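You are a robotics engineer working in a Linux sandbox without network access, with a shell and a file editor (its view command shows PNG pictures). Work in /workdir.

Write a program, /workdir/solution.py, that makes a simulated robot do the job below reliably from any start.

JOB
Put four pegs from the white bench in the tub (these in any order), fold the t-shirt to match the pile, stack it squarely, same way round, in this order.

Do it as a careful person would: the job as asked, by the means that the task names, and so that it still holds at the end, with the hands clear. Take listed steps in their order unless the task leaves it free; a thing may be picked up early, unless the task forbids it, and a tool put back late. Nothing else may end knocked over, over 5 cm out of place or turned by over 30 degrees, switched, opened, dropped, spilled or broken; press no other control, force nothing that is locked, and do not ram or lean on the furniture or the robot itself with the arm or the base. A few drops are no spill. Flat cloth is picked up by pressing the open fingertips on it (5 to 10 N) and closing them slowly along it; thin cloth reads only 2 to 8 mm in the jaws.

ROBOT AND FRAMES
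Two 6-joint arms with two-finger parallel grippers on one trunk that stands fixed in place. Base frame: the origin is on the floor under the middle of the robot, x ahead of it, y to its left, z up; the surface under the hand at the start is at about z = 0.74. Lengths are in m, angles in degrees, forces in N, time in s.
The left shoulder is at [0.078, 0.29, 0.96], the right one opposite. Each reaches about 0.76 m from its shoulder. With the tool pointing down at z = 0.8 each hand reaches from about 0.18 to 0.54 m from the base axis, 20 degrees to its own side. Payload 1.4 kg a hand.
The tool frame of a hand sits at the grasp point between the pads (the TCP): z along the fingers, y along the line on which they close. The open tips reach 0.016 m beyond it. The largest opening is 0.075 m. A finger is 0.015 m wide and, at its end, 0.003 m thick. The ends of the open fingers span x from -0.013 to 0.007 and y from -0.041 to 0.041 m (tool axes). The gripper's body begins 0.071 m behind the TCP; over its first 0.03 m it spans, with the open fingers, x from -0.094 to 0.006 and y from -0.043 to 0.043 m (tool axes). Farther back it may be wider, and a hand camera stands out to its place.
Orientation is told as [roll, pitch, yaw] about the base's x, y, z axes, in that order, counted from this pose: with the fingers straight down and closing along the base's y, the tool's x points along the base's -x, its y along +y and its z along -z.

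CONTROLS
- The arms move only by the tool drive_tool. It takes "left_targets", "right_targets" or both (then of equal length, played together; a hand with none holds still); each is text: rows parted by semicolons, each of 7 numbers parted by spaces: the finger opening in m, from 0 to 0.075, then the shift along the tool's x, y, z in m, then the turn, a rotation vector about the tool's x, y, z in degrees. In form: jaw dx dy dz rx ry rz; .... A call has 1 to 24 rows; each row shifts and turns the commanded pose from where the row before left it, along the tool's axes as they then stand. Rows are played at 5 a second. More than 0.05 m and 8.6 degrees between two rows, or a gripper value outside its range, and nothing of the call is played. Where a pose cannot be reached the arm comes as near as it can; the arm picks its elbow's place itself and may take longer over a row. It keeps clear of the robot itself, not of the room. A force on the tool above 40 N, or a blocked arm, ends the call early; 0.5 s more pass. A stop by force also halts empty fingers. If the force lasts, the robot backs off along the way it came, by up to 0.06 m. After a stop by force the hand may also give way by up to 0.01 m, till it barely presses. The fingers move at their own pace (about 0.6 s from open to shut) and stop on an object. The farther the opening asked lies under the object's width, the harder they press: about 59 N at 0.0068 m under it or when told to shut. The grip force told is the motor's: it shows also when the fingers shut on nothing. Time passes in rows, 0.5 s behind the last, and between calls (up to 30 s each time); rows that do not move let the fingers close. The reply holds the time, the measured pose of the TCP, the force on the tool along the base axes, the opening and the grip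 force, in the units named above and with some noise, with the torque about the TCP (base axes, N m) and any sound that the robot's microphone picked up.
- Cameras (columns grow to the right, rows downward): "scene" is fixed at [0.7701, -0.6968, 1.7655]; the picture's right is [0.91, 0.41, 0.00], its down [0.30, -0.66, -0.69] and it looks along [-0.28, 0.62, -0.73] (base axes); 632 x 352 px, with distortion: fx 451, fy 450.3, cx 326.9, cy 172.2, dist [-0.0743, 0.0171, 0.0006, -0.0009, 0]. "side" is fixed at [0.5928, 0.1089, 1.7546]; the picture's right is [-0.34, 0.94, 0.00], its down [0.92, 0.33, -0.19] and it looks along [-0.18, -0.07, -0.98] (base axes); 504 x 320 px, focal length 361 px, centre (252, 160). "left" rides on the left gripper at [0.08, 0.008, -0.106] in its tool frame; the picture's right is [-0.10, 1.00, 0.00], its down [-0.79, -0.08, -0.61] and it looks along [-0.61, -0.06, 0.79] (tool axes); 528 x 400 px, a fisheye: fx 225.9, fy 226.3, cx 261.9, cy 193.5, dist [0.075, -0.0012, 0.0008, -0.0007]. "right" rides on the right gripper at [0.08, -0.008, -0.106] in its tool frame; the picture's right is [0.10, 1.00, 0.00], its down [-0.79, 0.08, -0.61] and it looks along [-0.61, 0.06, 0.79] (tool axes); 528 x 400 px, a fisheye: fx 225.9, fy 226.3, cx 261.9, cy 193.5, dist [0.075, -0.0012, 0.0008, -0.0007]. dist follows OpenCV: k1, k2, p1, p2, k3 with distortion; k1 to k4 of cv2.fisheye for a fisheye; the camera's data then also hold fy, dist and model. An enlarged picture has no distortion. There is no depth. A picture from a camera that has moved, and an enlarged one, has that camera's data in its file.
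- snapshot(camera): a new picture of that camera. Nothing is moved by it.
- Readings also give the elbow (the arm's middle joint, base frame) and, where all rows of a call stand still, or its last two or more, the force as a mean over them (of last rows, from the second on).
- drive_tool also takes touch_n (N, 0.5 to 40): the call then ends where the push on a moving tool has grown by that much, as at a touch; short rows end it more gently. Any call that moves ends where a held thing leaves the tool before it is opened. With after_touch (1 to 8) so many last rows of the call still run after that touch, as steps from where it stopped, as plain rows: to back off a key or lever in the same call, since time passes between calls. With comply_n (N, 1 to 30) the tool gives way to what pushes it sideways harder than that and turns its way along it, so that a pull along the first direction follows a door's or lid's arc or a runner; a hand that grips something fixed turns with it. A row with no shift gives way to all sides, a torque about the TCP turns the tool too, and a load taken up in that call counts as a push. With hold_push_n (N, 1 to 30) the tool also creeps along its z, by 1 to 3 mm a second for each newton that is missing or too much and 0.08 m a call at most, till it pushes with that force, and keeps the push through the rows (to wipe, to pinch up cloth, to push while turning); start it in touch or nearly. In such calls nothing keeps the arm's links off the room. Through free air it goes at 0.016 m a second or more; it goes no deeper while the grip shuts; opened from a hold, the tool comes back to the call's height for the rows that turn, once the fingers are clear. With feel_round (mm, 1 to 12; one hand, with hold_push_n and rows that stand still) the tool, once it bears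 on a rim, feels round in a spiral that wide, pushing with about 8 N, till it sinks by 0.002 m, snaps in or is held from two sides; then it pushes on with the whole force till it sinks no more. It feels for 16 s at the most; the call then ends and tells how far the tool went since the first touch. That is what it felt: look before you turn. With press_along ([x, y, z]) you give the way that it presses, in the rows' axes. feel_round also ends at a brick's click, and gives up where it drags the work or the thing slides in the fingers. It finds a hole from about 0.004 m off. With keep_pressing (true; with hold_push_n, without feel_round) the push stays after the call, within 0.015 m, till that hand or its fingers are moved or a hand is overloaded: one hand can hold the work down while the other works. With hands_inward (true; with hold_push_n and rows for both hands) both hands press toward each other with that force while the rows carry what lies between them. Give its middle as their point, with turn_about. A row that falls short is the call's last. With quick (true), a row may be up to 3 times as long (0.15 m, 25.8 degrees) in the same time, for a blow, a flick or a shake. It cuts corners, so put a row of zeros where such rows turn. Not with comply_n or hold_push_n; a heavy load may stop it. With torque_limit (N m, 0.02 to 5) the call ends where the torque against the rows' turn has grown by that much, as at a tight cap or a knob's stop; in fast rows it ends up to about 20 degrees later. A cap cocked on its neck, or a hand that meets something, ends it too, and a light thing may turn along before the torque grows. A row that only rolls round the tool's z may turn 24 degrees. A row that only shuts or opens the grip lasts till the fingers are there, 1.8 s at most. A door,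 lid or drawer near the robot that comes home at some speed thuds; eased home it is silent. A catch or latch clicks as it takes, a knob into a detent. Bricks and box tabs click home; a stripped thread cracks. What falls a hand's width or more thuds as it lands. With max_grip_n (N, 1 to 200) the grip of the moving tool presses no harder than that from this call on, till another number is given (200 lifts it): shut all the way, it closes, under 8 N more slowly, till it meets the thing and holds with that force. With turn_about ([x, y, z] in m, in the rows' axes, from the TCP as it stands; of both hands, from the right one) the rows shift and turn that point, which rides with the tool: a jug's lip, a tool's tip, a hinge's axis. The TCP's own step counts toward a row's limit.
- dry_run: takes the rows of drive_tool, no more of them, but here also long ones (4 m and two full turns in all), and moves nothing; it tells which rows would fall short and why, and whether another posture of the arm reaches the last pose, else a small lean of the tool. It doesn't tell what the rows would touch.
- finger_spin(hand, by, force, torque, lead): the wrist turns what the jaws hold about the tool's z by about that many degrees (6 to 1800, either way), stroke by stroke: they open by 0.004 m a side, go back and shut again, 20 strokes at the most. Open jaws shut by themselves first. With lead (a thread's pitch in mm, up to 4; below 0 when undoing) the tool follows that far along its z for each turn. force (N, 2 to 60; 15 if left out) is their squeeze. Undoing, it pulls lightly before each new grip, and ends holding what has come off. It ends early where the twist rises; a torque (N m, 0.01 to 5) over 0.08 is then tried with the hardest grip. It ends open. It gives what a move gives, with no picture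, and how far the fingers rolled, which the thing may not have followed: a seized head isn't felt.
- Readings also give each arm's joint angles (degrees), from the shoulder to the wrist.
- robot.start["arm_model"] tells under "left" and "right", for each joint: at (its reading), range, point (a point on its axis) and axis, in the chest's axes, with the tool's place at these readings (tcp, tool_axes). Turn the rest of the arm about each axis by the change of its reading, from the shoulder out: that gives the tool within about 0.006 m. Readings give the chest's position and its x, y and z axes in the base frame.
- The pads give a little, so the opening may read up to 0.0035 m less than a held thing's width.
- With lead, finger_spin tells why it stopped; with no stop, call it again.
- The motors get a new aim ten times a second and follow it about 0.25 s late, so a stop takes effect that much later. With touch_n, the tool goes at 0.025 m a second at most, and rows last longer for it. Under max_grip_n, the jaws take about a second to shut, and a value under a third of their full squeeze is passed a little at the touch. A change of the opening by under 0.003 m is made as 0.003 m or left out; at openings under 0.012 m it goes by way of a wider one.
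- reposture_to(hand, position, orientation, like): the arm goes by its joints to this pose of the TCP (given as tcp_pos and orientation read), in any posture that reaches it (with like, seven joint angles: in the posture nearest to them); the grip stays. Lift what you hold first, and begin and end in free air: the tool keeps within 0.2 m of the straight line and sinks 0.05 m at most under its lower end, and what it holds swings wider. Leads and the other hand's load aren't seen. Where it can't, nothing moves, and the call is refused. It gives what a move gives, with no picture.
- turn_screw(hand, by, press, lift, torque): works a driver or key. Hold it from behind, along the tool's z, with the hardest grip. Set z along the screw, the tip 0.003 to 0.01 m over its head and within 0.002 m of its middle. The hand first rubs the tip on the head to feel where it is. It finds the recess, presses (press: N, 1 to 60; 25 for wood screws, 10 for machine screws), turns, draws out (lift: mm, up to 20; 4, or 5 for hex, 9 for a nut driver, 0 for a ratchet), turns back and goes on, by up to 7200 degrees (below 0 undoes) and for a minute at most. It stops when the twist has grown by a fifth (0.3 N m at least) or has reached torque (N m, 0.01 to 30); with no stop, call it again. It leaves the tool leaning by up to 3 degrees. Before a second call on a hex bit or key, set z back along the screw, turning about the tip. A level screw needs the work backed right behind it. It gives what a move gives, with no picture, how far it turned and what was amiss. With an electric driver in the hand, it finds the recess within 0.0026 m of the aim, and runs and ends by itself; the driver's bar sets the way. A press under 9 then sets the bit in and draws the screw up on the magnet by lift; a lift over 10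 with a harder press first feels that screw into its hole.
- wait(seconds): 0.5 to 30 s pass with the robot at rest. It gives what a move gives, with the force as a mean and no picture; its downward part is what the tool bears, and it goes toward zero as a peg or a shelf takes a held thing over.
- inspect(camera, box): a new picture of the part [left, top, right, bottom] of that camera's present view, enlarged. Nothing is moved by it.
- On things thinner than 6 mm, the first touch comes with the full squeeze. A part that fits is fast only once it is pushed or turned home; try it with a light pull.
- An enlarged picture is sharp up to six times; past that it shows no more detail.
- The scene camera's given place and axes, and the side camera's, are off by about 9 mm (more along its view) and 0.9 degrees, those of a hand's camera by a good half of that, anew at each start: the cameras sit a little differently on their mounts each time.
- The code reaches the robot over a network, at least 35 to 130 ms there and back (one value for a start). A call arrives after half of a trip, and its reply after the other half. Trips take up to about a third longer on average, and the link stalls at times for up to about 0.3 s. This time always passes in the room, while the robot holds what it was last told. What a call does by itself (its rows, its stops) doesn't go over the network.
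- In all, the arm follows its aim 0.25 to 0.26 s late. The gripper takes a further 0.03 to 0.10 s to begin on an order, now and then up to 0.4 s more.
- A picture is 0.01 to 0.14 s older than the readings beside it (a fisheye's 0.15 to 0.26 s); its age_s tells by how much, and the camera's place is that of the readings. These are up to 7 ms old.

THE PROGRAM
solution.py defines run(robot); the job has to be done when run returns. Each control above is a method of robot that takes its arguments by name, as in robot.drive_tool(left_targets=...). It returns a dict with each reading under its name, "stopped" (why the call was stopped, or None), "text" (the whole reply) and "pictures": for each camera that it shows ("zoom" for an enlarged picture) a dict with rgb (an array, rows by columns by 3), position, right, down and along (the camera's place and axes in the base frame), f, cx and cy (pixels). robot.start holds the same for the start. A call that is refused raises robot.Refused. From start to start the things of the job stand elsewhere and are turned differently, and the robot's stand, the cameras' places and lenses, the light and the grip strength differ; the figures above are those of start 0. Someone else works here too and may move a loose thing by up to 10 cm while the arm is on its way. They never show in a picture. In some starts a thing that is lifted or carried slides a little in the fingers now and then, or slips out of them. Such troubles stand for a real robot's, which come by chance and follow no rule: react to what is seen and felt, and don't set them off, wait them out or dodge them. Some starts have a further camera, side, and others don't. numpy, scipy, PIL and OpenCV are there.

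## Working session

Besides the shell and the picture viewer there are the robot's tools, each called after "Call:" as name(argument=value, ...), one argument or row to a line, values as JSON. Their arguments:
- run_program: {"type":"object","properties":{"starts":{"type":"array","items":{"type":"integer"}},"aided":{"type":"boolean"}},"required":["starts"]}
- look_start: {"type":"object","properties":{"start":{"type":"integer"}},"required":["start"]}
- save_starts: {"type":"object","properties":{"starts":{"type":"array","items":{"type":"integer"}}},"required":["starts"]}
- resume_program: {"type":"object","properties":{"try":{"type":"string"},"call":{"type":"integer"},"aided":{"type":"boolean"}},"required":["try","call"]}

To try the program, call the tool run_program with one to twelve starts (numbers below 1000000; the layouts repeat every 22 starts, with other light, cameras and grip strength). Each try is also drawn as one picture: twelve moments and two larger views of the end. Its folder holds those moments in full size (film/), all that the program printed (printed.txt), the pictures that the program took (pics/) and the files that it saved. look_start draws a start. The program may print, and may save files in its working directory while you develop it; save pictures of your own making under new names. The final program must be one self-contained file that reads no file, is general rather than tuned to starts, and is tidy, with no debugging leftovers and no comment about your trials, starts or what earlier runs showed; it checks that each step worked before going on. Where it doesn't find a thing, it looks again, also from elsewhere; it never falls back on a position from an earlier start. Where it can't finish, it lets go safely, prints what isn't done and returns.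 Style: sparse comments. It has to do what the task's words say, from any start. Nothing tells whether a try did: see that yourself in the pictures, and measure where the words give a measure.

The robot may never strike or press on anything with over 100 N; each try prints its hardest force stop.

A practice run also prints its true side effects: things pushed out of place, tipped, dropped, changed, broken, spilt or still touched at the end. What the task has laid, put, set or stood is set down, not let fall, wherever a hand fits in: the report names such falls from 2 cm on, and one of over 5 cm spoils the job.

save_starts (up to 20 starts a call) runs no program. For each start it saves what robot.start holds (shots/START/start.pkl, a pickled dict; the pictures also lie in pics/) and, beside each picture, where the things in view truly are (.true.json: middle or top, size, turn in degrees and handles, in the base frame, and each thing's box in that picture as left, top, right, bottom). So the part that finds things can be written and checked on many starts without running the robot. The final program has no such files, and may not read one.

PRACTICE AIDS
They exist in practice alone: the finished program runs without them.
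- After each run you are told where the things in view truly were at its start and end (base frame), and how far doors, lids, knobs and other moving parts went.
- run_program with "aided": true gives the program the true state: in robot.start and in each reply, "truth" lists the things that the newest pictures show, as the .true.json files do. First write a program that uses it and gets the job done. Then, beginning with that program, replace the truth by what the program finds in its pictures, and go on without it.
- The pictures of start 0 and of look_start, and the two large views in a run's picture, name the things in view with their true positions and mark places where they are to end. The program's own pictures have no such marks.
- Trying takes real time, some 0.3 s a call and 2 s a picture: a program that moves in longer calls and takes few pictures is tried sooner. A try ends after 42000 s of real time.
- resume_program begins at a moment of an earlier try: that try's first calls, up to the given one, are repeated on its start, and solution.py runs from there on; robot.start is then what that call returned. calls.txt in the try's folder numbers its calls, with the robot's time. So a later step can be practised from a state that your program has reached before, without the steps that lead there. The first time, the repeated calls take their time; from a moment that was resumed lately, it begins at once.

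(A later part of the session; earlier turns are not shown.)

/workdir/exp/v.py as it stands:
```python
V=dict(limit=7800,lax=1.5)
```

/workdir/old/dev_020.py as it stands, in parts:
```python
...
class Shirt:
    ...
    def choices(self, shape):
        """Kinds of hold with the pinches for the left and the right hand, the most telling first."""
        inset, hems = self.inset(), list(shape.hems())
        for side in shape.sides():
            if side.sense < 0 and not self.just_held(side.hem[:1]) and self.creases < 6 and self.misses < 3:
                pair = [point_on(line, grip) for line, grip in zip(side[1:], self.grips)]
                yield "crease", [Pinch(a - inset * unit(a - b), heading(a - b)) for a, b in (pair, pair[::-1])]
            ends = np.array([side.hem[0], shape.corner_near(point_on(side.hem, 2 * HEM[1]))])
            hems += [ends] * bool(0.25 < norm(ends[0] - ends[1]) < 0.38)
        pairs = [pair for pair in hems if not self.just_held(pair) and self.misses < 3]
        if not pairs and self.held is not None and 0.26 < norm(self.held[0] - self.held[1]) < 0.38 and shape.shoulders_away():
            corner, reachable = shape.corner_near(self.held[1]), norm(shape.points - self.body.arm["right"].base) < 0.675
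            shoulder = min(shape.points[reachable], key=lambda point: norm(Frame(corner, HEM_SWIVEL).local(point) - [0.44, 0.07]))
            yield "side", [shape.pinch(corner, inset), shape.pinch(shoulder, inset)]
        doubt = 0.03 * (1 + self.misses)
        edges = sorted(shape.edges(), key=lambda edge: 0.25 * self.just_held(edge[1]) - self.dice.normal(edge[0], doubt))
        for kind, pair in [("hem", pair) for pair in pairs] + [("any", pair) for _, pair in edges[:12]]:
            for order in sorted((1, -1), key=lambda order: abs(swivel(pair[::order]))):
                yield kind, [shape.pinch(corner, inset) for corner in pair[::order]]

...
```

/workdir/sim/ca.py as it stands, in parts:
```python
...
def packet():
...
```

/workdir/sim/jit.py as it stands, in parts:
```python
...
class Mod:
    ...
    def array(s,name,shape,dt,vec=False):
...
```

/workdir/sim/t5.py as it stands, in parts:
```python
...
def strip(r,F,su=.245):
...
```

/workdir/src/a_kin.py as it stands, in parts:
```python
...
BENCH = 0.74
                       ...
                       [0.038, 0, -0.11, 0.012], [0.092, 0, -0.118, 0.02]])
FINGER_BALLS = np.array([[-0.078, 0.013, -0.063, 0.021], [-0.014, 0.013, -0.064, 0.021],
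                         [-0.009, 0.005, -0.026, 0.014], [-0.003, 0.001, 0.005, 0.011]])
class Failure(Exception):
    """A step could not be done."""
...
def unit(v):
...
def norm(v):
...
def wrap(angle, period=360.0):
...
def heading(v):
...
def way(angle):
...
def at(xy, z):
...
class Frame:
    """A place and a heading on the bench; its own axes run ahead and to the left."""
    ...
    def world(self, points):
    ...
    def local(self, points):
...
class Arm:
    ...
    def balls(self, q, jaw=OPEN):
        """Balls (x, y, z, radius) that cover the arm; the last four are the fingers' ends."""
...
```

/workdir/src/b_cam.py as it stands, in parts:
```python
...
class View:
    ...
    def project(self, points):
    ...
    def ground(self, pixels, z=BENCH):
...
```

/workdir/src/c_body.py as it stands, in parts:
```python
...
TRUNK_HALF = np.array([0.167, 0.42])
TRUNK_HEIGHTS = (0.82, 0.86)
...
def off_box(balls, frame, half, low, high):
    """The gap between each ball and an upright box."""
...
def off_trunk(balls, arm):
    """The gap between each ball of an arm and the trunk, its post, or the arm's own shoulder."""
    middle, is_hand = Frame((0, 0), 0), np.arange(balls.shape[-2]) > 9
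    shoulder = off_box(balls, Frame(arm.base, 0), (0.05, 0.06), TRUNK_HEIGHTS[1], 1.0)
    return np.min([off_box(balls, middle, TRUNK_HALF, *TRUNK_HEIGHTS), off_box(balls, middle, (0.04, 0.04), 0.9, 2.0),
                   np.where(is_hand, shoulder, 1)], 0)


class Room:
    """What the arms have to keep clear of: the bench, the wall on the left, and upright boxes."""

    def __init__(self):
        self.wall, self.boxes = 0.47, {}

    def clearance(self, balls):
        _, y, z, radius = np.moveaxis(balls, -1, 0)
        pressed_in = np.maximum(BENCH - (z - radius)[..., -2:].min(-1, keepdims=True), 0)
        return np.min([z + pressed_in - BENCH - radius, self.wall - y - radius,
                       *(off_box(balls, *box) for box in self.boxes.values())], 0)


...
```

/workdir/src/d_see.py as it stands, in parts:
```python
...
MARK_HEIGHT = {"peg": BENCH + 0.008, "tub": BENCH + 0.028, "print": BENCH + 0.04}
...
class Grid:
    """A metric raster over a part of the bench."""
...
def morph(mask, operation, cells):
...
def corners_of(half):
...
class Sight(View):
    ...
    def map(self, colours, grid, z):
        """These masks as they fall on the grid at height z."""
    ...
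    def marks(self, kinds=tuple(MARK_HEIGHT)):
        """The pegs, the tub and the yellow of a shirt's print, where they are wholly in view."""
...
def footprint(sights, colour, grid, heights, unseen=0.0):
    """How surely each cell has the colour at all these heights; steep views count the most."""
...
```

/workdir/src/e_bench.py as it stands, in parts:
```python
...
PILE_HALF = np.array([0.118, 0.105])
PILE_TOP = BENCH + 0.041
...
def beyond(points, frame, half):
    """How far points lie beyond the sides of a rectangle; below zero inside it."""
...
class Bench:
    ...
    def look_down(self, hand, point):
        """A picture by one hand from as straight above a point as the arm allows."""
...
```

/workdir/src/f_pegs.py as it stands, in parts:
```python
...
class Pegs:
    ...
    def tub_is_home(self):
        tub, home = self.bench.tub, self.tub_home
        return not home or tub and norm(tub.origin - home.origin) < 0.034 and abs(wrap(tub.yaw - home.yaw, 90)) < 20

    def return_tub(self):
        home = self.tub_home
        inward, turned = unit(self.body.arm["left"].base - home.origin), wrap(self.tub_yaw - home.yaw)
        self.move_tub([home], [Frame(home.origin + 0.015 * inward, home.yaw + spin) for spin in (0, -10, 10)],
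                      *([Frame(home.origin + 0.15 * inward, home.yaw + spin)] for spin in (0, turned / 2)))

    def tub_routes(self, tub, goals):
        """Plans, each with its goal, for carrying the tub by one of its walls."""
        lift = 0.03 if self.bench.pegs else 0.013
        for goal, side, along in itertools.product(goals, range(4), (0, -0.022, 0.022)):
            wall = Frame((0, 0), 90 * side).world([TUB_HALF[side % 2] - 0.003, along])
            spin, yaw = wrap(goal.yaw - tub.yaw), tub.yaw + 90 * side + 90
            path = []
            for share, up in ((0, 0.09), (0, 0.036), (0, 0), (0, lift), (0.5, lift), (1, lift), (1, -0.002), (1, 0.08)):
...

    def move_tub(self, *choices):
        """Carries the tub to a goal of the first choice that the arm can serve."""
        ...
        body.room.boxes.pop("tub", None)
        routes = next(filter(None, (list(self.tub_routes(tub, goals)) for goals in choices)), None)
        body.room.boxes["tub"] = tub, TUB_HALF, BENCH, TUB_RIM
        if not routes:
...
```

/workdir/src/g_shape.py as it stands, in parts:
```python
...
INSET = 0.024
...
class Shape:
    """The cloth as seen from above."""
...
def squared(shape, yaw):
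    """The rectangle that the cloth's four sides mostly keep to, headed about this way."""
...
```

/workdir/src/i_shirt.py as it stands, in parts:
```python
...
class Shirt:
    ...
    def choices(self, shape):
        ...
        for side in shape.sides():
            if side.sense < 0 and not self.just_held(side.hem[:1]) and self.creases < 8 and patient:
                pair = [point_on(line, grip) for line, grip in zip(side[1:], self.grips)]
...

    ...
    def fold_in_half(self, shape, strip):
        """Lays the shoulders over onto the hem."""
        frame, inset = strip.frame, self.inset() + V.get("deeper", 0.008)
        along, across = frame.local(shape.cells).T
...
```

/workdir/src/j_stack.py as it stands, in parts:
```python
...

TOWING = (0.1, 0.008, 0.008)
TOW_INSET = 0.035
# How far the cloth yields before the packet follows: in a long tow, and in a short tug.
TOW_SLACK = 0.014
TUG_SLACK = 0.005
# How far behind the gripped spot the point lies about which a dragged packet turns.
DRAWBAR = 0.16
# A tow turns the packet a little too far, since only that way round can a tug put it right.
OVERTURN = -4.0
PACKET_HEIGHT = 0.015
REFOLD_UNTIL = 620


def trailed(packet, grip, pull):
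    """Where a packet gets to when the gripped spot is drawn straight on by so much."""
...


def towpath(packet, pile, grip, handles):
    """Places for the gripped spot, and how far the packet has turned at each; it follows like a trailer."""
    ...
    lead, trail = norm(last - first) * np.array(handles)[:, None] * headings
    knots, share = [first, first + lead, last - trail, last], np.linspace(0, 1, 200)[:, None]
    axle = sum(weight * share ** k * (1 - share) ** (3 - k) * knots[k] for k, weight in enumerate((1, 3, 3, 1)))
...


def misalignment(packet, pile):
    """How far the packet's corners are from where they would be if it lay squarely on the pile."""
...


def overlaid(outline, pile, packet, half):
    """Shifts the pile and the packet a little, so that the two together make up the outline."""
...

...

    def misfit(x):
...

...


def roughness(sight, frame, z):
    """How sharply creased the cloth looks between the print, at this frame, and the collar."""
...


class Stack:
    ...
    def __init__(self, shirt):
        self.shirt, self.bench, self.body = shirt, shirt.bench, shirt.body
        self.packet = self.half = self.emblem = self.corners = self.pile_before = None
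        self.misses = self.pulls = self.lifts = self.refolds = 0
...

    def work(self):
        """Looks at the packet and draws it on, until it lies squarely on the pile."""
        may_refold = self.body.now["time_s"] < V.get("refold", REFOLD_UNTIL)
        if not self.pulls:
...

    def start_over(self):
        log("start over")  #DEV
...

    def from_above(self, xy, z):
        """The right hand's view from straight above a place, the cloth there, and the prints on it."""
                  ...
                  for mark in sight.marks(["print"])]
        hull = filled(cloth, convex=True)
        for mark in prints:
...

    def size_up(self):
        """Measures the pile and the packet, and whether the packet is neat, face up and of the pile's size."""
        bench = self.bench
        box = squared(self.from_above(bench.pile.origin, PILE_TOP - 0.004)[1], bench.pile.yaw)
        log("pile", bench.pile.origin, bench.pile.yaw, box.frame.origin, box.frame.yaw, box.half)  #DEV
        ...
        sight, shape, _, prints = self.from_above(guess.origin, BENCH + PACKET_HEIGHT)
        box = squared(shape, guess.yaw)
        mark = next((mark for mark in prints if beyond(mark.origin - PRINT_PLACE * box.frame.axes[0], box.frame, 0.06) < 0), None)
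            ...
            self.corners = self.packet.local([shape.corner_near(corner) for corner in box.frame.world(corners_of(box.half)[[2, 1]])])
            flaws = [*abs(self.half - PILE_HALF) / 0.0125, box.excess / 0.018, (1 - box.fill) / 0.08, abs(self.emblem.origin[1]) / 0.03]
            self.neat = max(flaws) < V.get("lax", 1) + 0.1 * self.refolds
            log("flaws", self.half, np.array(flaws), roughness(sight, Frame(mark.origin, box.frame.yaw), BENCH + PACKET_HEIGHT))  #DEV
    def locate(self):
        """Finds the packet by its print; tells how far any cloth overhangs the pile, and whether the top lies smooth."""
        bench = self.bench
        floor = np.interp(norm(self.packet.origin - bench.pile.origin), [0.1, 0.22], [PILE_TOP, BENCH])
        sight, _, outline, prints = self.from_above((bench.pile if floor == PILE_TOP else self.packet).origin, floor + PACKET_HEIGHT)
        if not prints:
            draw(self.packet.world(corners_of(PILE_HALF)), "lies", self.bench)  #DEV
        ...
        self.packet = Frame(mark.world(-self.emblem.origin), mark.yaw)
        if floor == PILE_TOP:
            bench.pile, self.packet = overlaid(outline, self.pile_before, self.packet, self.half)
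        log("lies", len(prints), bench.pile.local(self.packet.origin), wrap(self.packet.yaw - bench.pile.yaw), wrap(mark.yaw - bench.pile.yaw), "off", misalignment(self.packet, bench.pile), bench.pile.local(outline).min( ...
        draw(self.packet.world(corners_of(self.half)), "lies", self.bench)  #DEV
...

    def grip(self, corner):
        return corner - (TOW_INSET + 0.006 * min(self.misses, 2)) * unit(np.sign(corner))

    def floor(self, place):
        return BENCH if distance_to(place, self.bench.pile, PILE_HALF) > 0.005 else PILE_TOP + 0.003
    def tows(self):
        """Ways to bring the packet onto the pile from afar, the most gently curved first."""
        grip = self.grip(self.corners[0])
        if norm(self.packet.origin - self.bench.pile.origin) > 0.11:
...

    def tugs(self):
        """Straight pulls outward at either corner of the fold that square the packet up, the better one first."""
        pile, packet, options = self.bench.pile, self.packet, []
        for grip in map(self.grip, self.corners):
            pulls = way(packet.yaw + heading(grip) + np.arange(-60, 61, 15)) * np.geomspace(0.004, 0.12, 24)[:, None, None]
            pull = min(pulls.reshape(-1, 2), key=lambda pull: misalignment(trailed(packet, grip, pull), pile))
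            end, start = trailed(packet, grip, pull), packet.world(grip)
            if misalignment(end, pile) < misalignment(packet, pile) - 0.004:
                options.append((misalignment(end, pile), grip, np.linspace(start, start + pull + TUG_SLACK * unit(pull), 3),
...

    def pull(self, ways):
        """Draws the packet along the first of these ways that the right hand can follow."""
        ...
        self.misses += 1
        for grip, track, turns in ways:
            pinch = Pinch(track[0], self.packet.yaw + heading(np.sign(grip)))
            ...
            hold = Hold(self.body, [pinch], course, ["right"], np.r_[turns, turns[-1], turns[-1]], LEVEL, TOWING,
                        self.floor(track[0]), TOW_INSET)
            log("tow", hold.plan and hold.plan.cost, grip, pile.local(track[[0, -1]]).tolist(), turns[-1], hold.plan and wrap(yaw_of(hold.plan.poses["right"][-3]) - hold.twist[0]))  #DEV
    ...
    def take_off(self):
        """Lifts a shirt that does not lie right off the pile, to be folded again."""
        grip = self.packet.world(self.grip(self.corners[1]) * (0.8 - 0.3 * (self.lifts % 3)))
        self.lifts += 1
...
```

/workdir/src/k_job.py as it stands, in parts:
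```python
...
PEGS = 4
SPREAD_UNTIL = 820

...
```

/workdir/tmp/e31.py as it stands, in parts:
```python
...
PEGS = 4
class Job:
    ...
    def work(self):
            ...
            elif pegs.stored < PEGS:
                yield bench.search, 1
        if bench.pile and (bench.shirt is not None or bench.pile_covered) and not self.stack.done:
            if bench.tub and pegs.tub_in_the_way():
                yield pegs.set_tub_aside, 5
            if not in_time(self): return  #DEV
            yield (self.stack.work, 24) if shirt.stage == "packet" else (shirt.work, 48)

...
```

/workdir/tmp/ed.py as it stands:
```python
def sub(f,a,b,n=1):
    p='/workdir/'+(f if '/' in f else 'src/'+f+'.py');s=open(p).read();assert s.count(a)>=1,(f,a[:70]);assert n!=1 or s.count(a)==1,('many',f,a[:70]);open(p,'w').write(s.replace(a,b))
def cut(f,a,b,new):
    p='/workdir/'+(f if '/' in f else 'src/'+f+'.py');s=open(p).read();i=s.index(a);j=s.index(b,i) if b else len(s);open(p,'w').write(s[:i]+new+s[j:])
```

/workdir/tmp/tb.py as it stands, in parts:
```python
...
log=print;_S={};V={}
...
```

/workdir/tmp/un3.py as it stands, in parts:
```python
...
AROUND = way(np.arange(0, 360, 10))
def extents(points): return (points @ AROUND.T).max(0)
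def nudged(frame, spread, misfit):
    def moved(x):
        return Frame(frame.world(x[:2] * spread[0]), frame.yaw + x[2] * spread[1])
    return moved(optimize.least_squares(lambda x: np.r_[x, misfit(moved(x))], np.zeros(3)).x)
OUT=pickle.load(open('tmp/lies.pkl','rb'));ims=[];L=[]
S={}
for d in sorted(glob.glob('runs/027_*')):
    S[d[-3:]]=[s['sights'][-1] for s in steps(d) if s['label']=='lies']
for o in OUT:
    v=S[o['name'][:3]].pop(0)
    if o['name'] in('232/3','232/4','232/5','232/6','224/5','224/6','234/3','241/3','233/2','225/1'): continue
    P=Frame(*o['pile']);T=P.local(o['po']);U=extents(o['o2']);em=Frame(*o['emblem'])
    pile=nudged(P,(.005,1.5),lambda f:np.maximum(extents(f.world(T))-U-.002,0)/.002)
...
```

```bash
cd /workdir; grep -l "lies.pkl" tmp/*.py; cat tmp/un.py 2>/dev/null | head -50; grep -h "lies \|tugs\|tow \|pinched\|FAIL" runs/027_start{234,237,241,233,224}/log.txt | awk '/tow /{f=1} f' | cut -c1-260 | grep -v "pinched \[\[.*\], \[.*\]\] \[0" | head -90
```

```text
tmp/un2.py
tmp/un3.py
exec(open('/workdir/show.py').read().split("if __name__")[0])
import glob,time
def beyond(points,frame,half): return (abs(frame.local(points))-half).max(-1)
def above(sight,xy,z):
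    grid=Grid(xy-.3,xy+.3,.002)
    blobs=grid.blobs(morph(footprint([sight],"garment",grid,[z-.007])>.5,cv2.MORPH_OPEN,2),.015)
    cloth=min(blobs,key=lambda b:norm(grid.xy[b].mean(0)-xy))
    prints=[Frame(sight.ground(sight.project(at(m.frame.origin,MARK_HEIGHT["print"])),z),m.frame.yaw) for m in sight.marks(["print"])]
    return Shape(grid,filled(cloth,convex=True)),Shape(grid,filled(morph(cloth,cv2.MORPH_CLOSE,10))),prints
def fit(points,pile,packet,half):
    spread=np.array([[.003,.003,1.5],[.004,.004,2.5]])
    def frames(x): return [Frame(f.world(d[:2]),f.yaw+d[2]) for f,d in zip((pile,packet),x.reshape(2,3)*spread)]
    def misfit(x):
        out=np.minimum(*(beyond(points,f,h) for f,h in zip(frames(x),(PILE_HALF,half))))
        return np.r_[x,np.maximum(out,.004*np.tanh(out/.004))/.004]
    r=optimize.least_squares(misfit,np.zeros(6),loss='soft_l1')
    return frames(r.x),r.fun[6:].max()*.004
ims=[];L=[];R=.001
for d in sorted(glob.glob('runs/026_*')):
    k=0
    for s in steps(d):
        v=s['sights'][-1]
        if s['label']=='packet':
            c=s['lines'][-1];sh,_,pr=above(v,c.mean(0),.755);box=squared(sh,90);k=0
            e=Frame(box.frame.local(pr[0].origin),np.clip(wrap(pr[0].yaw-box.frame.yaw-90,180),-3.5,0))
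            half=box.half.copy();half[0]=max(half[0],(box.half[0]+e.origin[0]+.156)/2);e=Frame(e.origin-[half[0]-box.half[0],0],e.yaw)
            print(d[-3:],box.half,half,e.origin,e.yaw)
        if s['label']=='lies':
            k+=1
            pile=Frame(*s['pile']);_,sh,pr=above(v,pile.origin,.796)
            if not pr: continue
            yaw=pile.yaw+wrap(pr[0].yaw-90-e.yaw-pile.yaw,180);P=Frame(Frame(pr[0].origin,yaw).world(-e.origin),yaw)
            t=time.time();(p2,P2),ex=fit(sh.points,pile,P,half)
            print('   ',k,pile.local(p2.origin),round(p2.yaw-pile.yaw,1),'|',pile.local(P.origin),round(P.yaw-pile.yaw,1),'->',p2.local(P2.origin),round(P2.yaw-p2.yaw,1),'ex %.3f'%ex,'mis %.3f'%abs(p2.local(P2.world(corners_of(half)))-corners_of(PILE_HALF)).max(),'over %.3f'%beyond(sh.points,p2,PILE_HALF).max(),round(time.time()-t,2))
            if k<3:
                X,Y=np.meshgrid(np.arange(.165,-.165,-R),np.arange(.16,-.16,-R),indexing='ij')
                im=cv2.remap(v.rgb,v.project(at(pile.world(np.dstack([X,Y])),.789)).astype(np.float32),None,1)[...,::-1].copy();px=lambda p:np.int32(([.165,.16]-pile.local(p))[:,::-1]/R)
                for f,h,c in((p2,PILE_HALF,(255,0,0)),(P2,half,(0,0,255))): cv2.polylines(im,[px(f.world(corners_of(h)))],True,c)
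                ims.append(im);L.append(d[-3:])
mont(ims,5,'v/a.png',L)
[231 364s 5748] tow 0.7851 [-0.087 -0.074] [[-0.1812, 0.624], [-0.0979, -0.0825]] -112.2555 -113.7075
[232 369s 5836] pinched [[0.4869, -0.0087, 0.7466]] [0.007] [8.3]
[241 386s 6311] lies 1 [ 0.013 -0.015] -6.6855 -9.0668 off 0.0293 [-0.119 -0.126] [0.139 0.106] pile moved [ 0.007 -0.001] 0.0332 rough 0.0448
[241 386s 6311] tugs [[0.0045, array([-0.081,  0.083]), array([-0.032,  0.   ])]]
[241 386s 6311] tow 0.0111 [-0.081  0.083] [[-0.0579, 0.077], [-0.09, 0.0811]] 6.5087 6.4123
[242 390s 6395] pinched [[0.4473, -0.5614, 0.7872]] [0.0047] [6.7]
[250 402s 6545] lies 1 [-0.006 -0.01 ] -2.485 -0.6127 off 0.0147 [-0.125 -0.123] [0.126 0.107] pile moved [ 0.012 -0.002] 0.2333 rough 0.0524
[250 402s 6545] tugs [[0.0106, array([-0.081,  0.083]), array([-0.012, -0.003])]]
[250 402s 6545] tow 0.0022 [-0.081  0.083] [[-0.0838, 0.0769], [-0.0958, 0.0744]] 2.2155 2.1803
[251 406s 6622] pinched [[0.4275, -0.5581, 0.7869]] [0.0048] [6.3]
[259 417s 6784] lies 1 [-0.012 -0.008] -1.8415 0.5848 off 0.015 [-0.124 -0.121] [0.125 0.107] pile moved [ 0.01  -0.003] 1.3016 rough 0.052
[184 289s 4670] tow 0.2555 [-0.094 -0.067] [[0.1187, 0.5624], [-0.1055, -0.0751]] -91.2543 -91.7744
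[185 294s 4802] pinched [[0.4799, -0.0241, 0.7396]] [0.0066] [6.6]
[193 308s 5219] lies 1 [ 0.007 -0.021] -12.9337 -11.241 off 0.0496 [-0.126 -0.124] [0.129 0.107] pile moved [-0.001 -0.005] 0.8215 rough 0.0522
[193 308s 5219] tugs [[0.0415, array([-0.098, -0.071]), array([ 0.005, -0.047])], [0.017, array([-0.091,  0.079]), array([-0.04 , -0.013])]]
[193 308s 5219] tow 0.0008 [-0.091  0.079] [[-0.0636, 0.0772], [-0.1051, 0.073]] 10.7056 10.6482
[194 314s 5381] pinched [[0.3469, -0.5243, 0.7799]] [0.0035] [4.3]
[202 325s 5584] lies 1 [-0.006 -0.011] -0.0 0.0301 off 0.0106 [-0.124 -0.112] [0.118 0.106] pile moved [-0.002 -0.007] 1.1524 rough 0.0523
[38 37s 81] FAIL the tub cannot be reached
[42 37s 85] FAIL the tub cannot be reached
[46 37s 90] FAIL the tub cannot be reached
[50 37s 97] FAIL the tub cannot be reached
[54 37s 104] FAIL the tub cannot be reached
[58 37s 109] FAIL the tub cannot be reached
[62 37s 114] FAIL the tub cannot be reached
[66 37s 118] FAIL the tub cannot be reached
[70 37s 123] FAIL the tub cannot be reached
[74 37s 128] FAIL the tub cannot be reached
[78 37s 133] FAIL the tub cannot be reached
[82 37s 139] FAIL the tub cannot be reached
[86 37s 144] FAIL the tub cannot be reached
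[90 37s 148] FAIL the tub cannot be reached
[94 37s 153] FAIL the tub cannot be reached
[98 37s 158] FAIL the tub cannot be reached
[102 37s 163] FAIL the tub cannot be reached
[106 37s 169] FAIL the tub cannot be reached
[298 403s 7886] FAIL the fingers did not get hold of the cloth
[333 464s 8367] tow 0.4331 [-0.08  -0.077] [[0.1562, 0.4628], [-0.0903, -0.0866]] -80.2368 -80.0402
[334 470s 8420] pinched [[0.4935, 0.0561, 0.7441]] [0.0063] [8.7]
[342 482s 8526] lies 1 [-0.009 -0.017] -8.8892 -8.4017 off 0.0365 [-0.123 -0.113] [0.12  0.107] pile moved [0.001 0.01 ] 5.6385 rough 0.0437
[342 482s 8526] tugs [[0.0253, array([-0.075,  0.077]), array([-0.022, -0.006])]]
[342 482s 8526] tow 0.001 [-0.075  0.077] [[-0.0712, 0.071], [-0.0937, 0.0689]] 5.2886 5.2821
[343 487s 8565] pinched [[0.3738, -0.379, 0.7836]] [0.0072] [5.8]
[351 497s 8627] lies 1 [-0.009 -0.005] -3.9417 -4.5997 off 0.0166 [-0.122 -0.116] [0.12  0.107] pile moved [-0.004  0.006] 6.9082 rough 0.0398
[351 497s 8627] tugs [[0.0124, array([-0.084, -0.081]), array([ 0.004, -0.018])]]
[351 497s 8627] tow 0.0192 [-0.084 -0.081] [[-0.099, -0.0805], [-0.0959, -0.0983]] 3.9646 3.9299
[352 502s 8667] pinched [[0.4096, -0.5493, 0.7828]] [0.0022] [5.7]
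[360 514s 8726] lies 1 [-0.012 -0.01 ] -6.4863 -5.1106 off 0.0243 [-0.121 -0.116] [0.119 0.107] pile moved [-0.004  0.006] 7.0088 rough 0.0373
[360 514s 8726] tugs []
[208 319s 4710] tow 0.3916 [-0.077 -0.08 ] [[-0.1656, 0.5078], [-0.087, -0.0898]] -118.8321 -118.784
[209 324s 4856] pinched [[0.5067, -0.0067, 0.7486]] [0.0043] [6.6]
[218 339s 5365] lies 1 [ 0.003 -0.008] -2.1357 -2.8408 off 0.0124 [-0.12  -0.122] [0.126 0.107] pile moved [ 0.004 -0.001] 0.1782 rough 0.0413
[218 339s 5365] tugs [[0.0047, array([-0.089,  0.085]), array([-0.015, -0.   ])]]
[218 339s 5365] tow 0.0037 [-0.089  0.085] [[-0.0831, 0.0801], [-0.0978, 0.0802]] 2.4069 2.3817
[219 344s 5509] pinched [[0.4089, -0.4274, 0.7879]] [0.0046] [7.6]
[227 358s 5831] lies 1 [ 0.001 -0.006] -0.8905 2.2232 off 0.0075 [-0.121 -0.118] [0.125 0.106] pile moved [ 0.003 -0.002] -0.5739 rough 0.0388
[176 281s 3274] FAIL the fingers did not get hold of the cloth
[195 318s 4133] tow 0.5727 [-0.093 -0.07 ] [[-0.0395, 0.5202], [-0.1038, -0.0787]] -97.5001 -98.2126
[196 322s 4265] pinched [[0.484, -0.0095, 0.7459]] [0.0063] [9.6]
[204 337s 4737] lies 1 [ 0.006 -0.009] -7.357 -6.6924 off 0.0253 [-0.126 -0.115] [0.11  0.111] pile moved [ 0.001 -0.005] -0.161 rough 0.112
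[205 342s 4913] pinched [[0.4743, -0.4576, 0.7849]] [0.0038] [7.9]
[223 374s 5744] FAIL the fingers did not get hold of the cloth
[306 517s 7693] tow 0.622 [-0.08  -0.084] [[-0.0227, 0.5218], [-0.0899, -0.0937]] -91.4613 -92.0157
[307 522s 7750] pinched [[0.4991, -0.01, 0.7449]] [0.0066] [8.9]
[315 537s 7922] lies 1 [ 0.002 -0.017] -8.2887 -7.2141 off 0.0352 [-0.124 -0.126] [0.126 0.108] pile moved [0.001 0.013] 4.5952 rough 0.0432
[315 537s 7922] tugs [[0.013, array([-0.09 ,  0.077]), array([-0.031, -0.011])]]
[315 537s 7923] tow 0.0012 [-0.09   0.077] [[-0.0752, 0.0719], [-0.107, 0.0656]] 8.1017 8.0891
[316 542s 7975] pinched [[0.4397, -0.4482, 0.7842]] [0.0053] [7.8]
[324 553s 8044] lies 1 [-0.007  0.007] 8.568 4.5665 off 0.0262 [-0.128 -0.11 ] [0.121 0.131] pile moved [ 0.001 -0.001] 1.9243 rough 0.0499
[324 553s 8044] tugs [[0.0219, array([-0.084, -0.088]), array([-0.028,  0.007])]]
[324 553s 8044] tow 0.2173 [-0.084 -0.088] [[-0.0776, -0.092], [-0.1061, -0.0894]] -7.0346 -7.1155
[325 557s 8086] pinched [[0.4501, -0.6338, 0.772]] [0.0] [4.5]
[325 557s 8086] FAIL the fingers did not get hold of the cloth
[333 567s 8127] lies 1 [-0.007 -0.022] -0.0959 -7.5391 off 0.0217 [-0.131 -0.132] [0.123 0.107] pile moved [0.003 0.019] 8.5401 rough 0.0439
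[333 567s 8127] tugs [[0.0154, array([-0.085,  0.073]), array([-0.011,  0.01 ])]]
[333 567s 8127] tow 0.0009 [-0.085  0.073] [[-0.0925, 0.0513], [-0.1037, 0.0608]] 0.0 -0.0261
[334 572s 8165] pinched [[0.41, -0.4664, 0.7601]] [0.0] [0.2]
[334 572s 8165] FAIL the fingers did not get hold of the cloth
[342 581s 8210] lies 1 [-0.011  0.007] 8.1844 6.3699 off 0.0273 [-0.13  -0.108] [0.124 0.133] pile moved [ 0.011 -0.001] 0.4032 rough 0.0607
[342 581s 8210] tugs [[0.0221, array([-0.081,  0.068]), array([0.005, 0.028])]]
[342 581s 8210] tow 0.001 [-0.081  0.068] [[-0.1013, 0.0629], [-0.1004, 0.0915]] -7.0346 -7.0443
[343 585s 8244] pinched [[0.4154, -0.4574, 0.756]] [0.0] [0.7]
[343 585s 8244] FAIL the fingers did not get hold of the cloth
[351 595s 8288] lies 1 [0.016 0.009] 7.919 6.6419 off 0.0313 [-0.12  -0.108] [0.141 0.132] pile moved [ 0.001 -0.005] 0.875 rough 0.0571
[351 595s 8288] tugs [[0.0019, array([-0.076, -0.079]), array([-0.031,  0.008])], [0.0235, array([-0.081,  0.068]), array([0.005, 0.028])]]
[351 595s 8288] tow 0.3151 [-0.076 -0.079] [[-0.0486, -0.0804], [-0.0808, -0.0771]] -8.1017 -8.1361
[352 600s 8336] pinched [[0.4665, -0.6196, 0.757]] [0.0021] [3.3]
[360 611s 8399] lies 1 [-0.008 -0.03 ] -13.2464 -2.9417 off 0.0598 [-0.134 -0.139] [0.138 0.111] pile moved [0.013 0.013] 1.5597 rough 0.0469
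[360 611s 8399] tugs [[0.0541, array([-0.084, -0.088]), array([ 0.012, -0.04 ])], [0.0328, array([-0.09 ,  0.077]), array([-0.035, -0.012])]]
[360 611s 8399] tow 0.0018 [-0.09   0.077] [[-0.078, 0.0654], [-0.1145, 0.0615]] 9.3196 9.2992
```

```bash
cd /workdir; cat tmp/un2.py; cat show.py; cat pv.py
```

```text
exec(open('/workdir/show.py').read().split("if __name__")[0])
np.set_printoptions(precision=3,suppress=True,linewidth=200)
_S={};V={}
def draw(*a): pass
def log(*a): pass
Move.attempt=lambda s,**k:True
Hold.gripping=lambda *a:True
OUT=[]
for d in sorted(glob.glob('runs/027_*')):
    class R: start=dict(pickle.load(open('runs/026_start123/rec.pkl','rb'))[0],pictures={})
    J=Job(R);B=J.bench;K=J.stack
    for s in steps(d):
        if s['label'] not in('packet','lies'): continue
        Q=list(s['sights'][-2 if s['label']=='packet' else -1:]);B.look_down=lambda *a:Q.pop(0)
        if s['label']=='packet':
            B.sights=s['sights'][:-2];B.pile=Frame(*s['pile']);B.pile_covered=True;B.find_things();pv=Q[0];K.size_up();k=0
            Q=[pv];po=K.from_above(B.pile.origin,PILE_TOP-.004)[2];pile=B.pile
        else:
            k+=1;v=Q[0];_,_,o,prints=K.from_above(pile.origin,PILE_TOP+.015);Q=[v];o2=K.from_above(pile.origin,PILE_TOP+.007)[2]
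            f=lambda F:(F.origin,F.yaw)
            OUT.append(dict(name=d[-3:]+'/%d'%k,pile=f(pile),po=po,o=o,o2=o2,prints=[f(m) for m in prints],emblem=f(K.emblem),half=K.half,corners=K.corners,fit=s['pile']))
pickle.dump(OUT,open('tmp/lies.pkl','wb'))
ims=[];L=[]
for o in OUT:
    P=Frame(*o['pile']);im=np.full((300,280,3),255,np.uint8);px=lambda p:np.int32(([.165,.15]-P.local(p))[:,::-1]/.0011)
    cv2.polylines(im,[px(o['po'])],True,(255,0,0));cv2.polylines(im,[px(o['o2'])],True,(0,0,255));ims.append(im);L.append(o['name'])
mont(ims,7,'v/a.png',L)
# usage: show.py dir... [res=] [cols=] [only=labels] [cam=]
exec(open('/workdir/dev.py').read())
def log(*a): pass
def steps(d):
    out=[]
    import io
    with io.BytesIO(b''.join(open(p,'rb').read() for p in sorted(glob.glob(d+'/steps*.pkl')))) as f:
        while True:
            try: s=pickle.load(f)
            except Exception: return out
            S=[]
            for v in s['sights']:
                o=Sight.__new__(Sight);o.__dict__.update(v);h,w=o.rgb.shape[:2];o.masks={'clear':np.unpackbits(v['clear'])[:h*w].reshape(h,w).astype(np.float32)}
                patch=o.project(at(Grid((0.3,-0.65),(0.8,0.4),0.02).xy,BENCH));patch=o.rgb[tuple(patch[o.inside(patch)].astype(int).T[::-1])];patch=patch if len(patch)>20 else o.rgb[::8,::8].reshape(-1,3)
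                o.white=np.median(patch[patch.min(1)>=np.percentile(patch.min(1),80)],0);o.colour=np.moveaxis(o.rgb/np.float32(np.maximum(o.white,1)),-1,0);S.append(o)
            s['sights']=S;out.append(s)
def top(s,box=(.17,.85,-.36,.38),res=.004,z=.75,cam=None,lines=True):
    X,Y=np.meshgrid(np.arange(box[1],box[0],-res),np.arange(box[3],box[2],-res),indexing='ij');im=np.zeros(X.shape+(3,),np.uint8)
    for v in s['sights'][::-1]:
        if cam and v.name!=cam: continue
        p=v.project(np.dstack([X,Y,X*0+z])).astype(np.float32);m=cv2.remap(v.masks['clear'],p,None,1)>(.5 if not cam else -1)
        im[m]=np.clip(cv2.remap(v.rgb,p,None,cv2.INTER_CUBIC)[m]/v.white*235,0,255)[:,::-1]
    px=lambda p:np.int32((np.array([box[1],box[3]])-np.array(p)[:,:2])[:,::-1]/res)
    if lines:
        for l in s['lines']: cv2.polylines(im,[px(l)],len(l)==4 or len(l)>30,(0,255,255) if len(l)==2 else(0,0,255))
        if s.get('pile'): cv2.polylines(im,[px(Frame(*s['pile']).world(corners_of(PILE_HALF)))],True,(255,0,0))
    return im
if __name__=='__main__':
    K=dict(res=.004,cols=10,only=None,cam=None,box=(.17,.85,-.36,.38),z=.75,lines=True);K.update({a.split('=')[0]:eval(a.split('=')[1]) for a in sys.argv[1:] if '=' in a});ims=[];L=[]
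    for d in [a for a in sys.argv[1:] if '=' not in a]:
        for s in steps(d):
            if 'pile' not in s or K['only'] and s['label'] not in K['only']: continue
            b=K['box']
            if s['label']=='push' or s['label']=='end' and s['outline'] is None: b=(b[0],b[1],s['pile'][0][1]-(b[3]-b[2])/2,s['pile'][0][1]+(b[3]-b[2])/2)
            ims.append(top(s,b,K['res'],K['z'],K['cam'],K['lines']));L.append(d.rstrip('/').split('/')[-1].split('start')[-1]+' '+s['label'])
    mont(ims,K['cols'],'/workdir/v/a.png',L)
# pv.py <dirs> [n=1]: packet before the tow (own frame) and after it (pile frame), contrast raised
exec(open('/workdir/show.py').read().split("if __name__")[0])
K=dict(cols=4,res=.00075,n=1,pre=1);K.update({a.split('=')[0]:eval(a.split('=')[1]) for a in sys.argv[1:] if '=' in a});ims=[];L=[];R=K['res']
def framed(v,f,z):
    X,Y=np.meshgrid(np.arange(.165,-.165,-R),np.arange(.16,-.16,-R),indexing='ij');p=v.project(at(f.world(np.dstack([X,Y])),z)).astype(np.float32)
    im=cv2.remap(v.rgb,p,None,cv2.INTER_CUBIC).astype(np.float32);im=cv2.GaussianBlur(im,(0,0),1);im=im+1.3*(im-cv2.GaussianBlur(im,(0,0),5));g=np.median(im[(abs(X)<.1)&(abs(Y)<.1)][:,1])
    im=np.clip(im*165/g,0,255).astype(np.uint8)[...,::-1].copy()
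    for k,c in((0,(255,0,0)),(.025,(0,0,255))): cv2.polylines(im,[np.int32(([.165,.16]-corners_of(PILE_HALF+k))[:,::-1]/R)],True,c)
    return im
for d in [a for a in sys.argv[1:] if '=' not in a]:
    S=steps(d);name=d.split('start')[-1];k=0
    for i,s in enumerate(S):
        if s['label']=='packet':
            c=s['lines'][-1];k=0
            if K['pre'] and any(q['label']=='tow' for q in S[i:i+2]) or K['pre']>1: ims.append(framed(s['sights'][-1],Frame(c.mean(0),heading(c[0]-c[1])),.755));L.append(name+' packet')
        if s['label']=='lies':
            k+=1
            if k<=K['n'] or K['n']<0 and(k==1 or not any(q['label']=='lies' for q in S[i+1:i+3])): ims.append(framed(s['sights'][-1],Frame(*s['pile']),.792));L.append(name+' lies %d'%k)
mont(ims,K['cols'],'/workdir/v/a.png',L)
```

```bash
cd /workdir; export OPENBLAS_NUM_THREADS=1; cat > tmp/e1.py <<'E'
exec(open('tmp/ed.py').read())
f='j_stack'
cut(f,'TOWING = ','def trailed','''TOWING = (0.1, 0.008, 0.008)
TOW_INSETS = (0.035, 0.042, 0.049, 0.056)
# How far the cloth yields before the packet follows: in a long tow, and in a short tug.
TOW_SLACK = 0.014
TUG_SLACK = 0.004
# How far behind the gripped spot the point lies about which a dragged packet turns.
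DRAWBAR = 0.16
PACKET_HALF = np.array([0.121, 0.107])
PACKET_HEIGHT = 0.015
REFOLD_UNTIL = 1250
AROUND = way(np.arange(0, 360, 10))


''')
cut(f,'def towpath','    knots, share','''def towpath(packet, pile, grip, sweep):
    """Places for the gripped spot, and how far the packet has turned at each; it follows like a trailer."""
    headings = way(np.array([packet.yaw, pile.yaw]) + heading(grip))
    first, last = np.array([packet.world(grip), pile.world(grip + TOW_SLACK * unit(grip))]) - DRAWBAR * headings
    lead, trail = norm(last - first) * np.array([[0.25 + 0.5 * sweep], [0.2 + 0.12 * sweep]]) * headings
''')
sub(f,'def misalignment(','''def mounts_at(packet, pile, grip, track, turns):
    """Where along the pile's side the free corner of the fold comes up onto it; too near its end, it hooks the pile."""
    x, y = np.array([pile.local(Frame(place, packet.yaw + turned).world(PILE_HALF * [-1, 1] - grip))
                     for place, turned in zip(track, turns)]).T
    return np.interp(-PILE_HALF[1], np.maximum.accumulate(-y), x)


def misalignment(''')
cut(f,'def overlaid','def roughness','''def extents(points):
    return (points @ AROUND.T).max(0)


def nudged(frame, shift, spin, misfit):
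    """Shifts and turns a frame, by about so much, to make a misfit small."""
    def moved(x):
        return Frame(frame.world(x[:2] * shift), frame.yaw + x[2] * spin)

    return moved(optimize.least_squares(lambda x: np.r_[x, misfit(moved(x))], np.zeros(3)).x)


''')
sub(f,'self.corners = self.pile_before = None','self.corners = self.bare_pile = None')
cut(f,'        may_refold =','    def start_over','''        may_refold = self.body.now["time_s"] < REFOLD_UNTIL
        if not self.pulls:
            self.size_up()
            if self.emblem and (self.neat and self.misses < 4 or not may_refold):
                return self.pull(self.tows())
            return self.start_over()
        overhang, smooth = self.locate()
        off = max(misalignment(self.packet, self.bench.pile), overhang + 0.002)
        self.square = smooth and off < 0.029
        if smooth and self.pulls + self.misses < 6 and off > min(0.019 + 0.003 * (self.pulls + self.misses), 0.029):
            if ways := [*self.tows(), *self.tugs()]:
                return self.pull(ways)
        self.done = self.square or not may_refold or self.lifts > 4
        return None if self.done else self.take_off()

''')
cut(f,'    def from_above','        hull = filled','''    def from_above(self, xy, rim, top):
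        """The right hand's view from straight above a place, the cloth whose rim is that high, and the prints on its top."""
        sight, grid = self.bench.look_down("right", at(xy, top)), Grid(xy - 0.3, xy + 0.3, 0.002)
        self.bench.sights.append(sight)  #DEV
        blobs = grid.blobs(morph(footprint([sight], "garment", grid, [rim]) > 0.5, cv2.MORPH_OPEN, 2), 0.015)
        if not blobs:
            raise Failure("there is no cloth where it was seen before")
        cloth = min(blobs, key=lambda blob: norm(grid.xy[blob].mean(0) - xy))
        prints = [Frame(sight.ground(sight.project(at(mark.frame.origin, MARK_HEIGHT["print"])), top), mark.frame.yaw - 90)
                  for mark in sight.marks(["print"])]
''')
cut(f,'        box = squared(self.from_above','        box = squared(shape, guess','''        _, shape, outline, _ = self.from_above(bench.pile.origin, PILE_TOP - 0.011, PILE_TOP)
        box = squared(shape, bench.pile.yaw)
        log("pile", bench.pile.origin, bench.pile.yaw, box.frame.origin, box.frame.yaw, box.half)  #DEV
        if abs(box.half - PILE_HALF).max() < 0.015 and box.excess < 0.015:
            bench.pile, self.bare_pile = box.frame, (box.frame, box.frame.local(outline))
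        else:
            self.bare_pile = bench.pile, corners_of(PILE_HALF - 0.008)
        guess = squared(Shape(bench.grid, bench.shirt), 90).frame
        sight, shape, _, prints = self.from_above(guess.origin, BENCH + 0.008, BENCH + PACKET_HEIGHT)
''')
sub(f,'*abs(self.half - PILE_HALF) / 0.0125, box.excess / 0.018','*abs(self.half - PACKET_HALF) / 0.01, box.excess / 0.016')
sub(f,'max(flaws) < V.get("lax", 1) + 0.1 * self.refolds','max(flaws) < V.get("lax", 1) + 0.08 * self.refolds')
cut(f,'        floor = np.interp(norm(self.packet','        if not prints:','''        share = np.interp(norm(self.packet.origin - bench.pile.origin), [0.1, 0.22], [1, 0])
        floor = BENCH + share * (PILE_TOP - BENCH)
        sight, _, outline, prints = self.from_above((bench.pile if share == 1 else self.packet).origin, floor, floor + PACKET_HEIGHT)
''')
cut(f,'        if floor == PILE_TOP:','        log("lies"','''        if share == 1:
            self.overlay(extents(outline))
''')
sub(f,'self.pile_before.local(bench.pile.origin), wrap(bench.pile.yaw - self.pile_before.yaw)','self.bare_pile[0].local(bench.pile.origin), wrap(bench.pile.yaw - self.bare_pile[0].yaw)')
cut(f,'    def grip(self, corner)','    def floor','''    def overlay(self, seen):
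        """Shifts the pile until it lies within the cloth seen, and the packet until the two together make that up."""
        pile, rim = self.bare_pile
        self.bench.pile = nudged(pile, 0.006, 1.8, lambda frame: np.maximum(extents(frame.world(rim)) - seen - 0.002, 0) / 0.002)
        under, core = extents(self.bench.pile.world(rim)), corners_of(self.half - 0.02)
        self.packet = nudged(self.packet, 0.003, 2, lambda frame: (np.maximum(under, extents(frame.world(core)) + 0.02) - seen) / 0.012)

    def grip(self, corner, least):
        """A spot inside a corner of the fold, and how far inside, where the finger will not bear on the pile's edge."""
        for inset in TOW_INSETS[min(least + self.misses, 3):]:
            spot = corner - inset * unit(np.sign(corner))
            if abs(beyond(self.packet.world(spot), self.bench.pile, PILE_HALF)) > 0.026:
                break
        return spot, inset

''')
cut(f,'        grip = self.grip(self.corners[0])','    def tugs','''        pile, packet, (grip, inset) = self.bench.pile, self.packet, self.grip(self.corners[0], 0)
        if norm(packet.origin - pile.origin) < 0.11:
            return []
        paths = {sweep: towpath(packet, pile, grip, sweep) for sweep in np.arange(-0.4, 1.01, 0.1)}
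        risks = {sweep: abs(sweep - 0.2) + 30 * max(-0.08 - mounts_at(packet, pile, grip, *path), 0) * (sweep > 0.15)
                 + 3 * (sweep < 0.15) for sweep, path in paths.items()}
        log("tows", sorted(risks, key=risks.get)[:4])  #DEV
        return [(grip, inset, *paths[sweep]) for sweep in sorted(risks, key=risks.get)]

''')
sub(f,'from afar, the most gently curved first.','from afar; it swings out wider where it would otherwise hook the pile.')
sub(f,'''        for grip in map(self.grip, self.corners):
''','''        for grip, inset in (self.grip(corner, 1) for corner in self.corners):
''')
cut(f,'            if misalignment(end, pile) <','    def pull','''            if misalignment(end, pile) < misalignment(packet, pile) - 0.005 and beyond(start, pile, PILE_HALF) < -0.016:
                track = np.linspace(start, start + pull + TUG_SLACK * unit(pull), 3)
                options.append((misalignment(end, pile), grip, inset, track, np.linspace(0, wrap(end.yaw - packet.yaw), 3)))
        log("tugs", [(o[0], o[1], o[2], self.packet.local(o[3][-1]) - o[1]) for o in options])  #DEV
        return [option[1:] for option in sorted(options, key=lambda option: option[0])]

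''')
sub(f,'for grip, track, turns in ways:','for grip, inset, track, turns in ways:')
sub(f,'self.floor(track[0]), TOW_INSET)','self.floor(track[0]), inset)')
sub(f,'self.packet.world(self.grip(self.corners[1]) * (0.8 - 0.3 * (self.lifts % 3)))','self.packet.world(self.corners[1] * (0.6 - 0.22 * (self.lifts % 3)))')

f='c_body'
cut(f,'    middle, is_hand =','class Room','''    middle, numbers = Frame((0, 0), 0), np.arange(balls.shape[-2])
    shoulder = off_box(balls, Frame(arm.base, 0), (0.05, 0.06), TRUNK_HEIGHTS[1], 1.0)
    # The camera is kept out from under the trunk too, as it would pass through it on the way there.
    low = np.where(np.isin(numbers, CAMERA_BALLS), BENCH, TRUNK_HEIGHTS[0])
    return np.min([off_box(balls, middle, TRUNK_HALF, low, TRUNK_HEIGHTS[1]), off_box(balls, middle, (0.04, 0.04), 0.9, 2.0),
                   np.where(numbers > 9, shoulder, 1)], 0)


''')
sub('a_kin','FINGER_BALLS = ','CAMERA_BALLS = (13, 14)\nFINGER_BALLS = ')
f='i_shirt'
sub(f,'self.creases < 8','self.creases < 6')
sub(f,'frame, inset = strip.frame, self.inset() + V.get("deeper", 0.008)','frame, inset = strip.frame, INSET + 0.008')
f='k_job'
sub(f,'SPREAD_UNTIL = 820','SPREAD_UNTIL = 1500')
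sub(f,'self.stack.work, 24','self.stack.work, 40')
sub(f,'shirt.work, 48','shirt.work, 90')
sub(f,'''                yield bench.search, 1
''','''                yield bench.search, 1
        if pegs.stored < PEGS and bench.pegs:
            return
''')
E
python3 tmp/e1.py; python3 - < tmp/tb.py
```

```text
0.771 1 0.022 0.672 10.2 [ 0.492  0.664 -0.563] 54.0
0.771 1 0.034 0.663 7.5 [ 0.477  0.662 -0.578] 55.0
0.771 2 0 0.681 15.8 [ 0.714 -0.437 -0.547] -32.0
0.771 2 -0.022 0.665 7.3 [ 0.684 -0.436 -0.585] -33.0
0.771 2 -0.034 0.656 6.1 [ 0.672 -0.434 -0.601] -33.0
0.783 1 0.034 0.675 13.8 [ 0.505  0.663 -0.553] 53.0
0.783 2 -0.022 0.677 12.1 [ 0.711 -0.431 -0.556] -32.0
0.783 2 -0.034 0.668 8.9 [ 0.693 -0.435 -0.575] -33.0
0.793 2 -0.034 0.678 13.9 [ 0.716 -0.428 -0.552] -32.0
```

```bash
cd /workdir; export OPENBLAS_NUM_THREADS=1; cat > tmp/e2.py <<'E'
exec(open('tmp/ed.py').read())
f='f_pegs'
sub(f,'''[Frame(home.origin + 0.015 * inward, home.yaw + spin) for spin in (0, -10, 10)],
                      *(''','''*([Frame(home.origin + short * inward, home.yaw + spin) for spin in (0, -10, 10)] for short in (0.014, 0.027)),
                      *(''')
sub(f,'self.move_tub([home], *(','self.move_tub([home],\n                      *(')
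sub(f,'< 0.034 and abs','< 0.036 and abs')
sub(f,'def tub_routes(self, tub, goals):','def tub_routes(self, tub, goals, grips):')
sub(f,'range(4), (0, -0.022, 0.022))','range(4), grips)')
sub(f,'''        routes = next(filter(None, (list(self.tub_routes(tub, goals)) for goals in choices)), None)
''','''        # At the end of the arm's reach, the open fingers still straddle a wall if they stop a little short of it.
        short = Frame(tub.origin + 0.013 * unit(body.arm[hand].base - tub.origin), tub.yaw)
        options = itertools.product((tub, short), choices, ((0, -0.022, 0.022), (-0.034, 0.034)))
        routes = next(filter(None, (list(self.tub_routes(*option)) for option in options)), None)
''')
E
python3 tmp/e2.py; python3 - < tmp/hk.py; sed -i 's/runs\/026_\*/runs\/02[67]_*/; /^D=pickle/,$d' tmp/hf2.py; time python3 - < tmp/hf2.py
```

```text
left (0.176, 0.206) 77 None (np.float64(14.961196985710009), array([-0.419, -0.338, -0.842]))
hook [0.176 0.206] 0.004 0.12080888380120511 [-0.546 -0.042 -0.837]
   rows 35
   t 0.1
left (0.17, 0.1) 90 None None
hook [0.17 0.1 ] 0.004 0.12572051668653192 [-0.763 -0.265 -0.59 ]
   rows 37
   t 0.1
left (0.17, 0.29) 100 None None
hook [0.17 0.29] 0.004 0.5850746917182875 [-0.564  0.11  -0.819]
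   rows 34
   t 0.1
left (0.18, 0.2) 10 None (np.float64(1.7258041421942685), array([-0.137, -0.037, -0.99 ]))
hook [0.18 0.2 ] 0.004 0.007902785308093994 [-0.577 -0.041 -0.815]
   rows 35
   t 0.1
right (0.216, -0.087) 128 None (np.float64(1.2112143807652749), array([-0.208,  0.326, -0.922]))
hook [ 0.216 -0.087] 0.004 0.011285205473703182 [-0.606  0.104 -0.788]
   rows 36
   t 0.1
right (0.18, -0.2) 60 None None
hook [ 0.18 -0.2 ] 0.004 0.004577098647601998 [-0.597  0.027 -0.802]
   rows 34
   t 0.1
left (0.2, 0.206) 50 2.3353517604764433 (np.float64(0.3316096723797916), array([-0.167, -0.176, -0.97 ]))
hook [0.2   0.206] 0.004 0.007266259972916976 [-0.579 -0.034 -0.815]
   rows 36
   t 0.1
left (0.22, 0.206) 77 0.6223884354737809 (np.float64(0.5052103276806483), array([-0.05 , -0.107, -0.993]))
hook [0.22  0.206] 0.004 0.005186570891005817 [-0.589 -0.016 -0.808]
   rows 35
   t 0.1
left (0.24, 0.206) 77 0.06624506078851866 (np.float64(0.0017339872358159108), array([-0.005, -0.014, -1.   ]))
hook [0.24  0.206] 0.004 0.005442434824142456 [-0.588  0.023 -0.809]
   rows 33
   t 0.1
left (0.72, 0.2) 77 None (np.float64(23.322360756531005), array([ 0.629,  0.453, -0.631]))
hook [0.72 0.2 ] 0.004 7.475917158931566 [ 0.748 -0.113 -0.654]
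   rows 30
   t 0.2
runs/026_start116   1 [np.float64(2.0), np.float64(12.0)]
runs/026_start123   1 [np.float64(2.0)]
runs/026_start126   1 [np.float64(2.9)]
runs/027_start221   1 [np.float64(2.3)]
runs/027_start224   1 [np.float64(1.9)]
runs/027_start224   1 [np.float64(1.9)]
runs/027_start224   1 [np.float64(2.1), np.float64(12.1)]
runs/027_start225   1 [np.float64(2.0), np.float64(14.1)]
runs/027_start225   1 [np.float64(2.4), np.float64(10.6)]
runs/027_start225   1 [np.float64(2.4), np.float64(10.5)]
runs/027_start227   1 [np.float64(2.0), np.float64(21.8)]
runs/027_start232   1 [np.float64(2.7)]
runs/027_start233   1 [np.float64(2.0)]
runs/027_start234   1 [np.float64(2.1)]
runs/027_start235   1 [np.float64(2.5)]
runs/027_start237   1 [np.float64(2.8)]
runs/027_start239   1 [np.float64(2.2)]
runs/027_start241   1 [np.float64(2.3), np.float64(10.1)]
real	0m18.568s
user	0m14.677s
sys	0m2.623s
```

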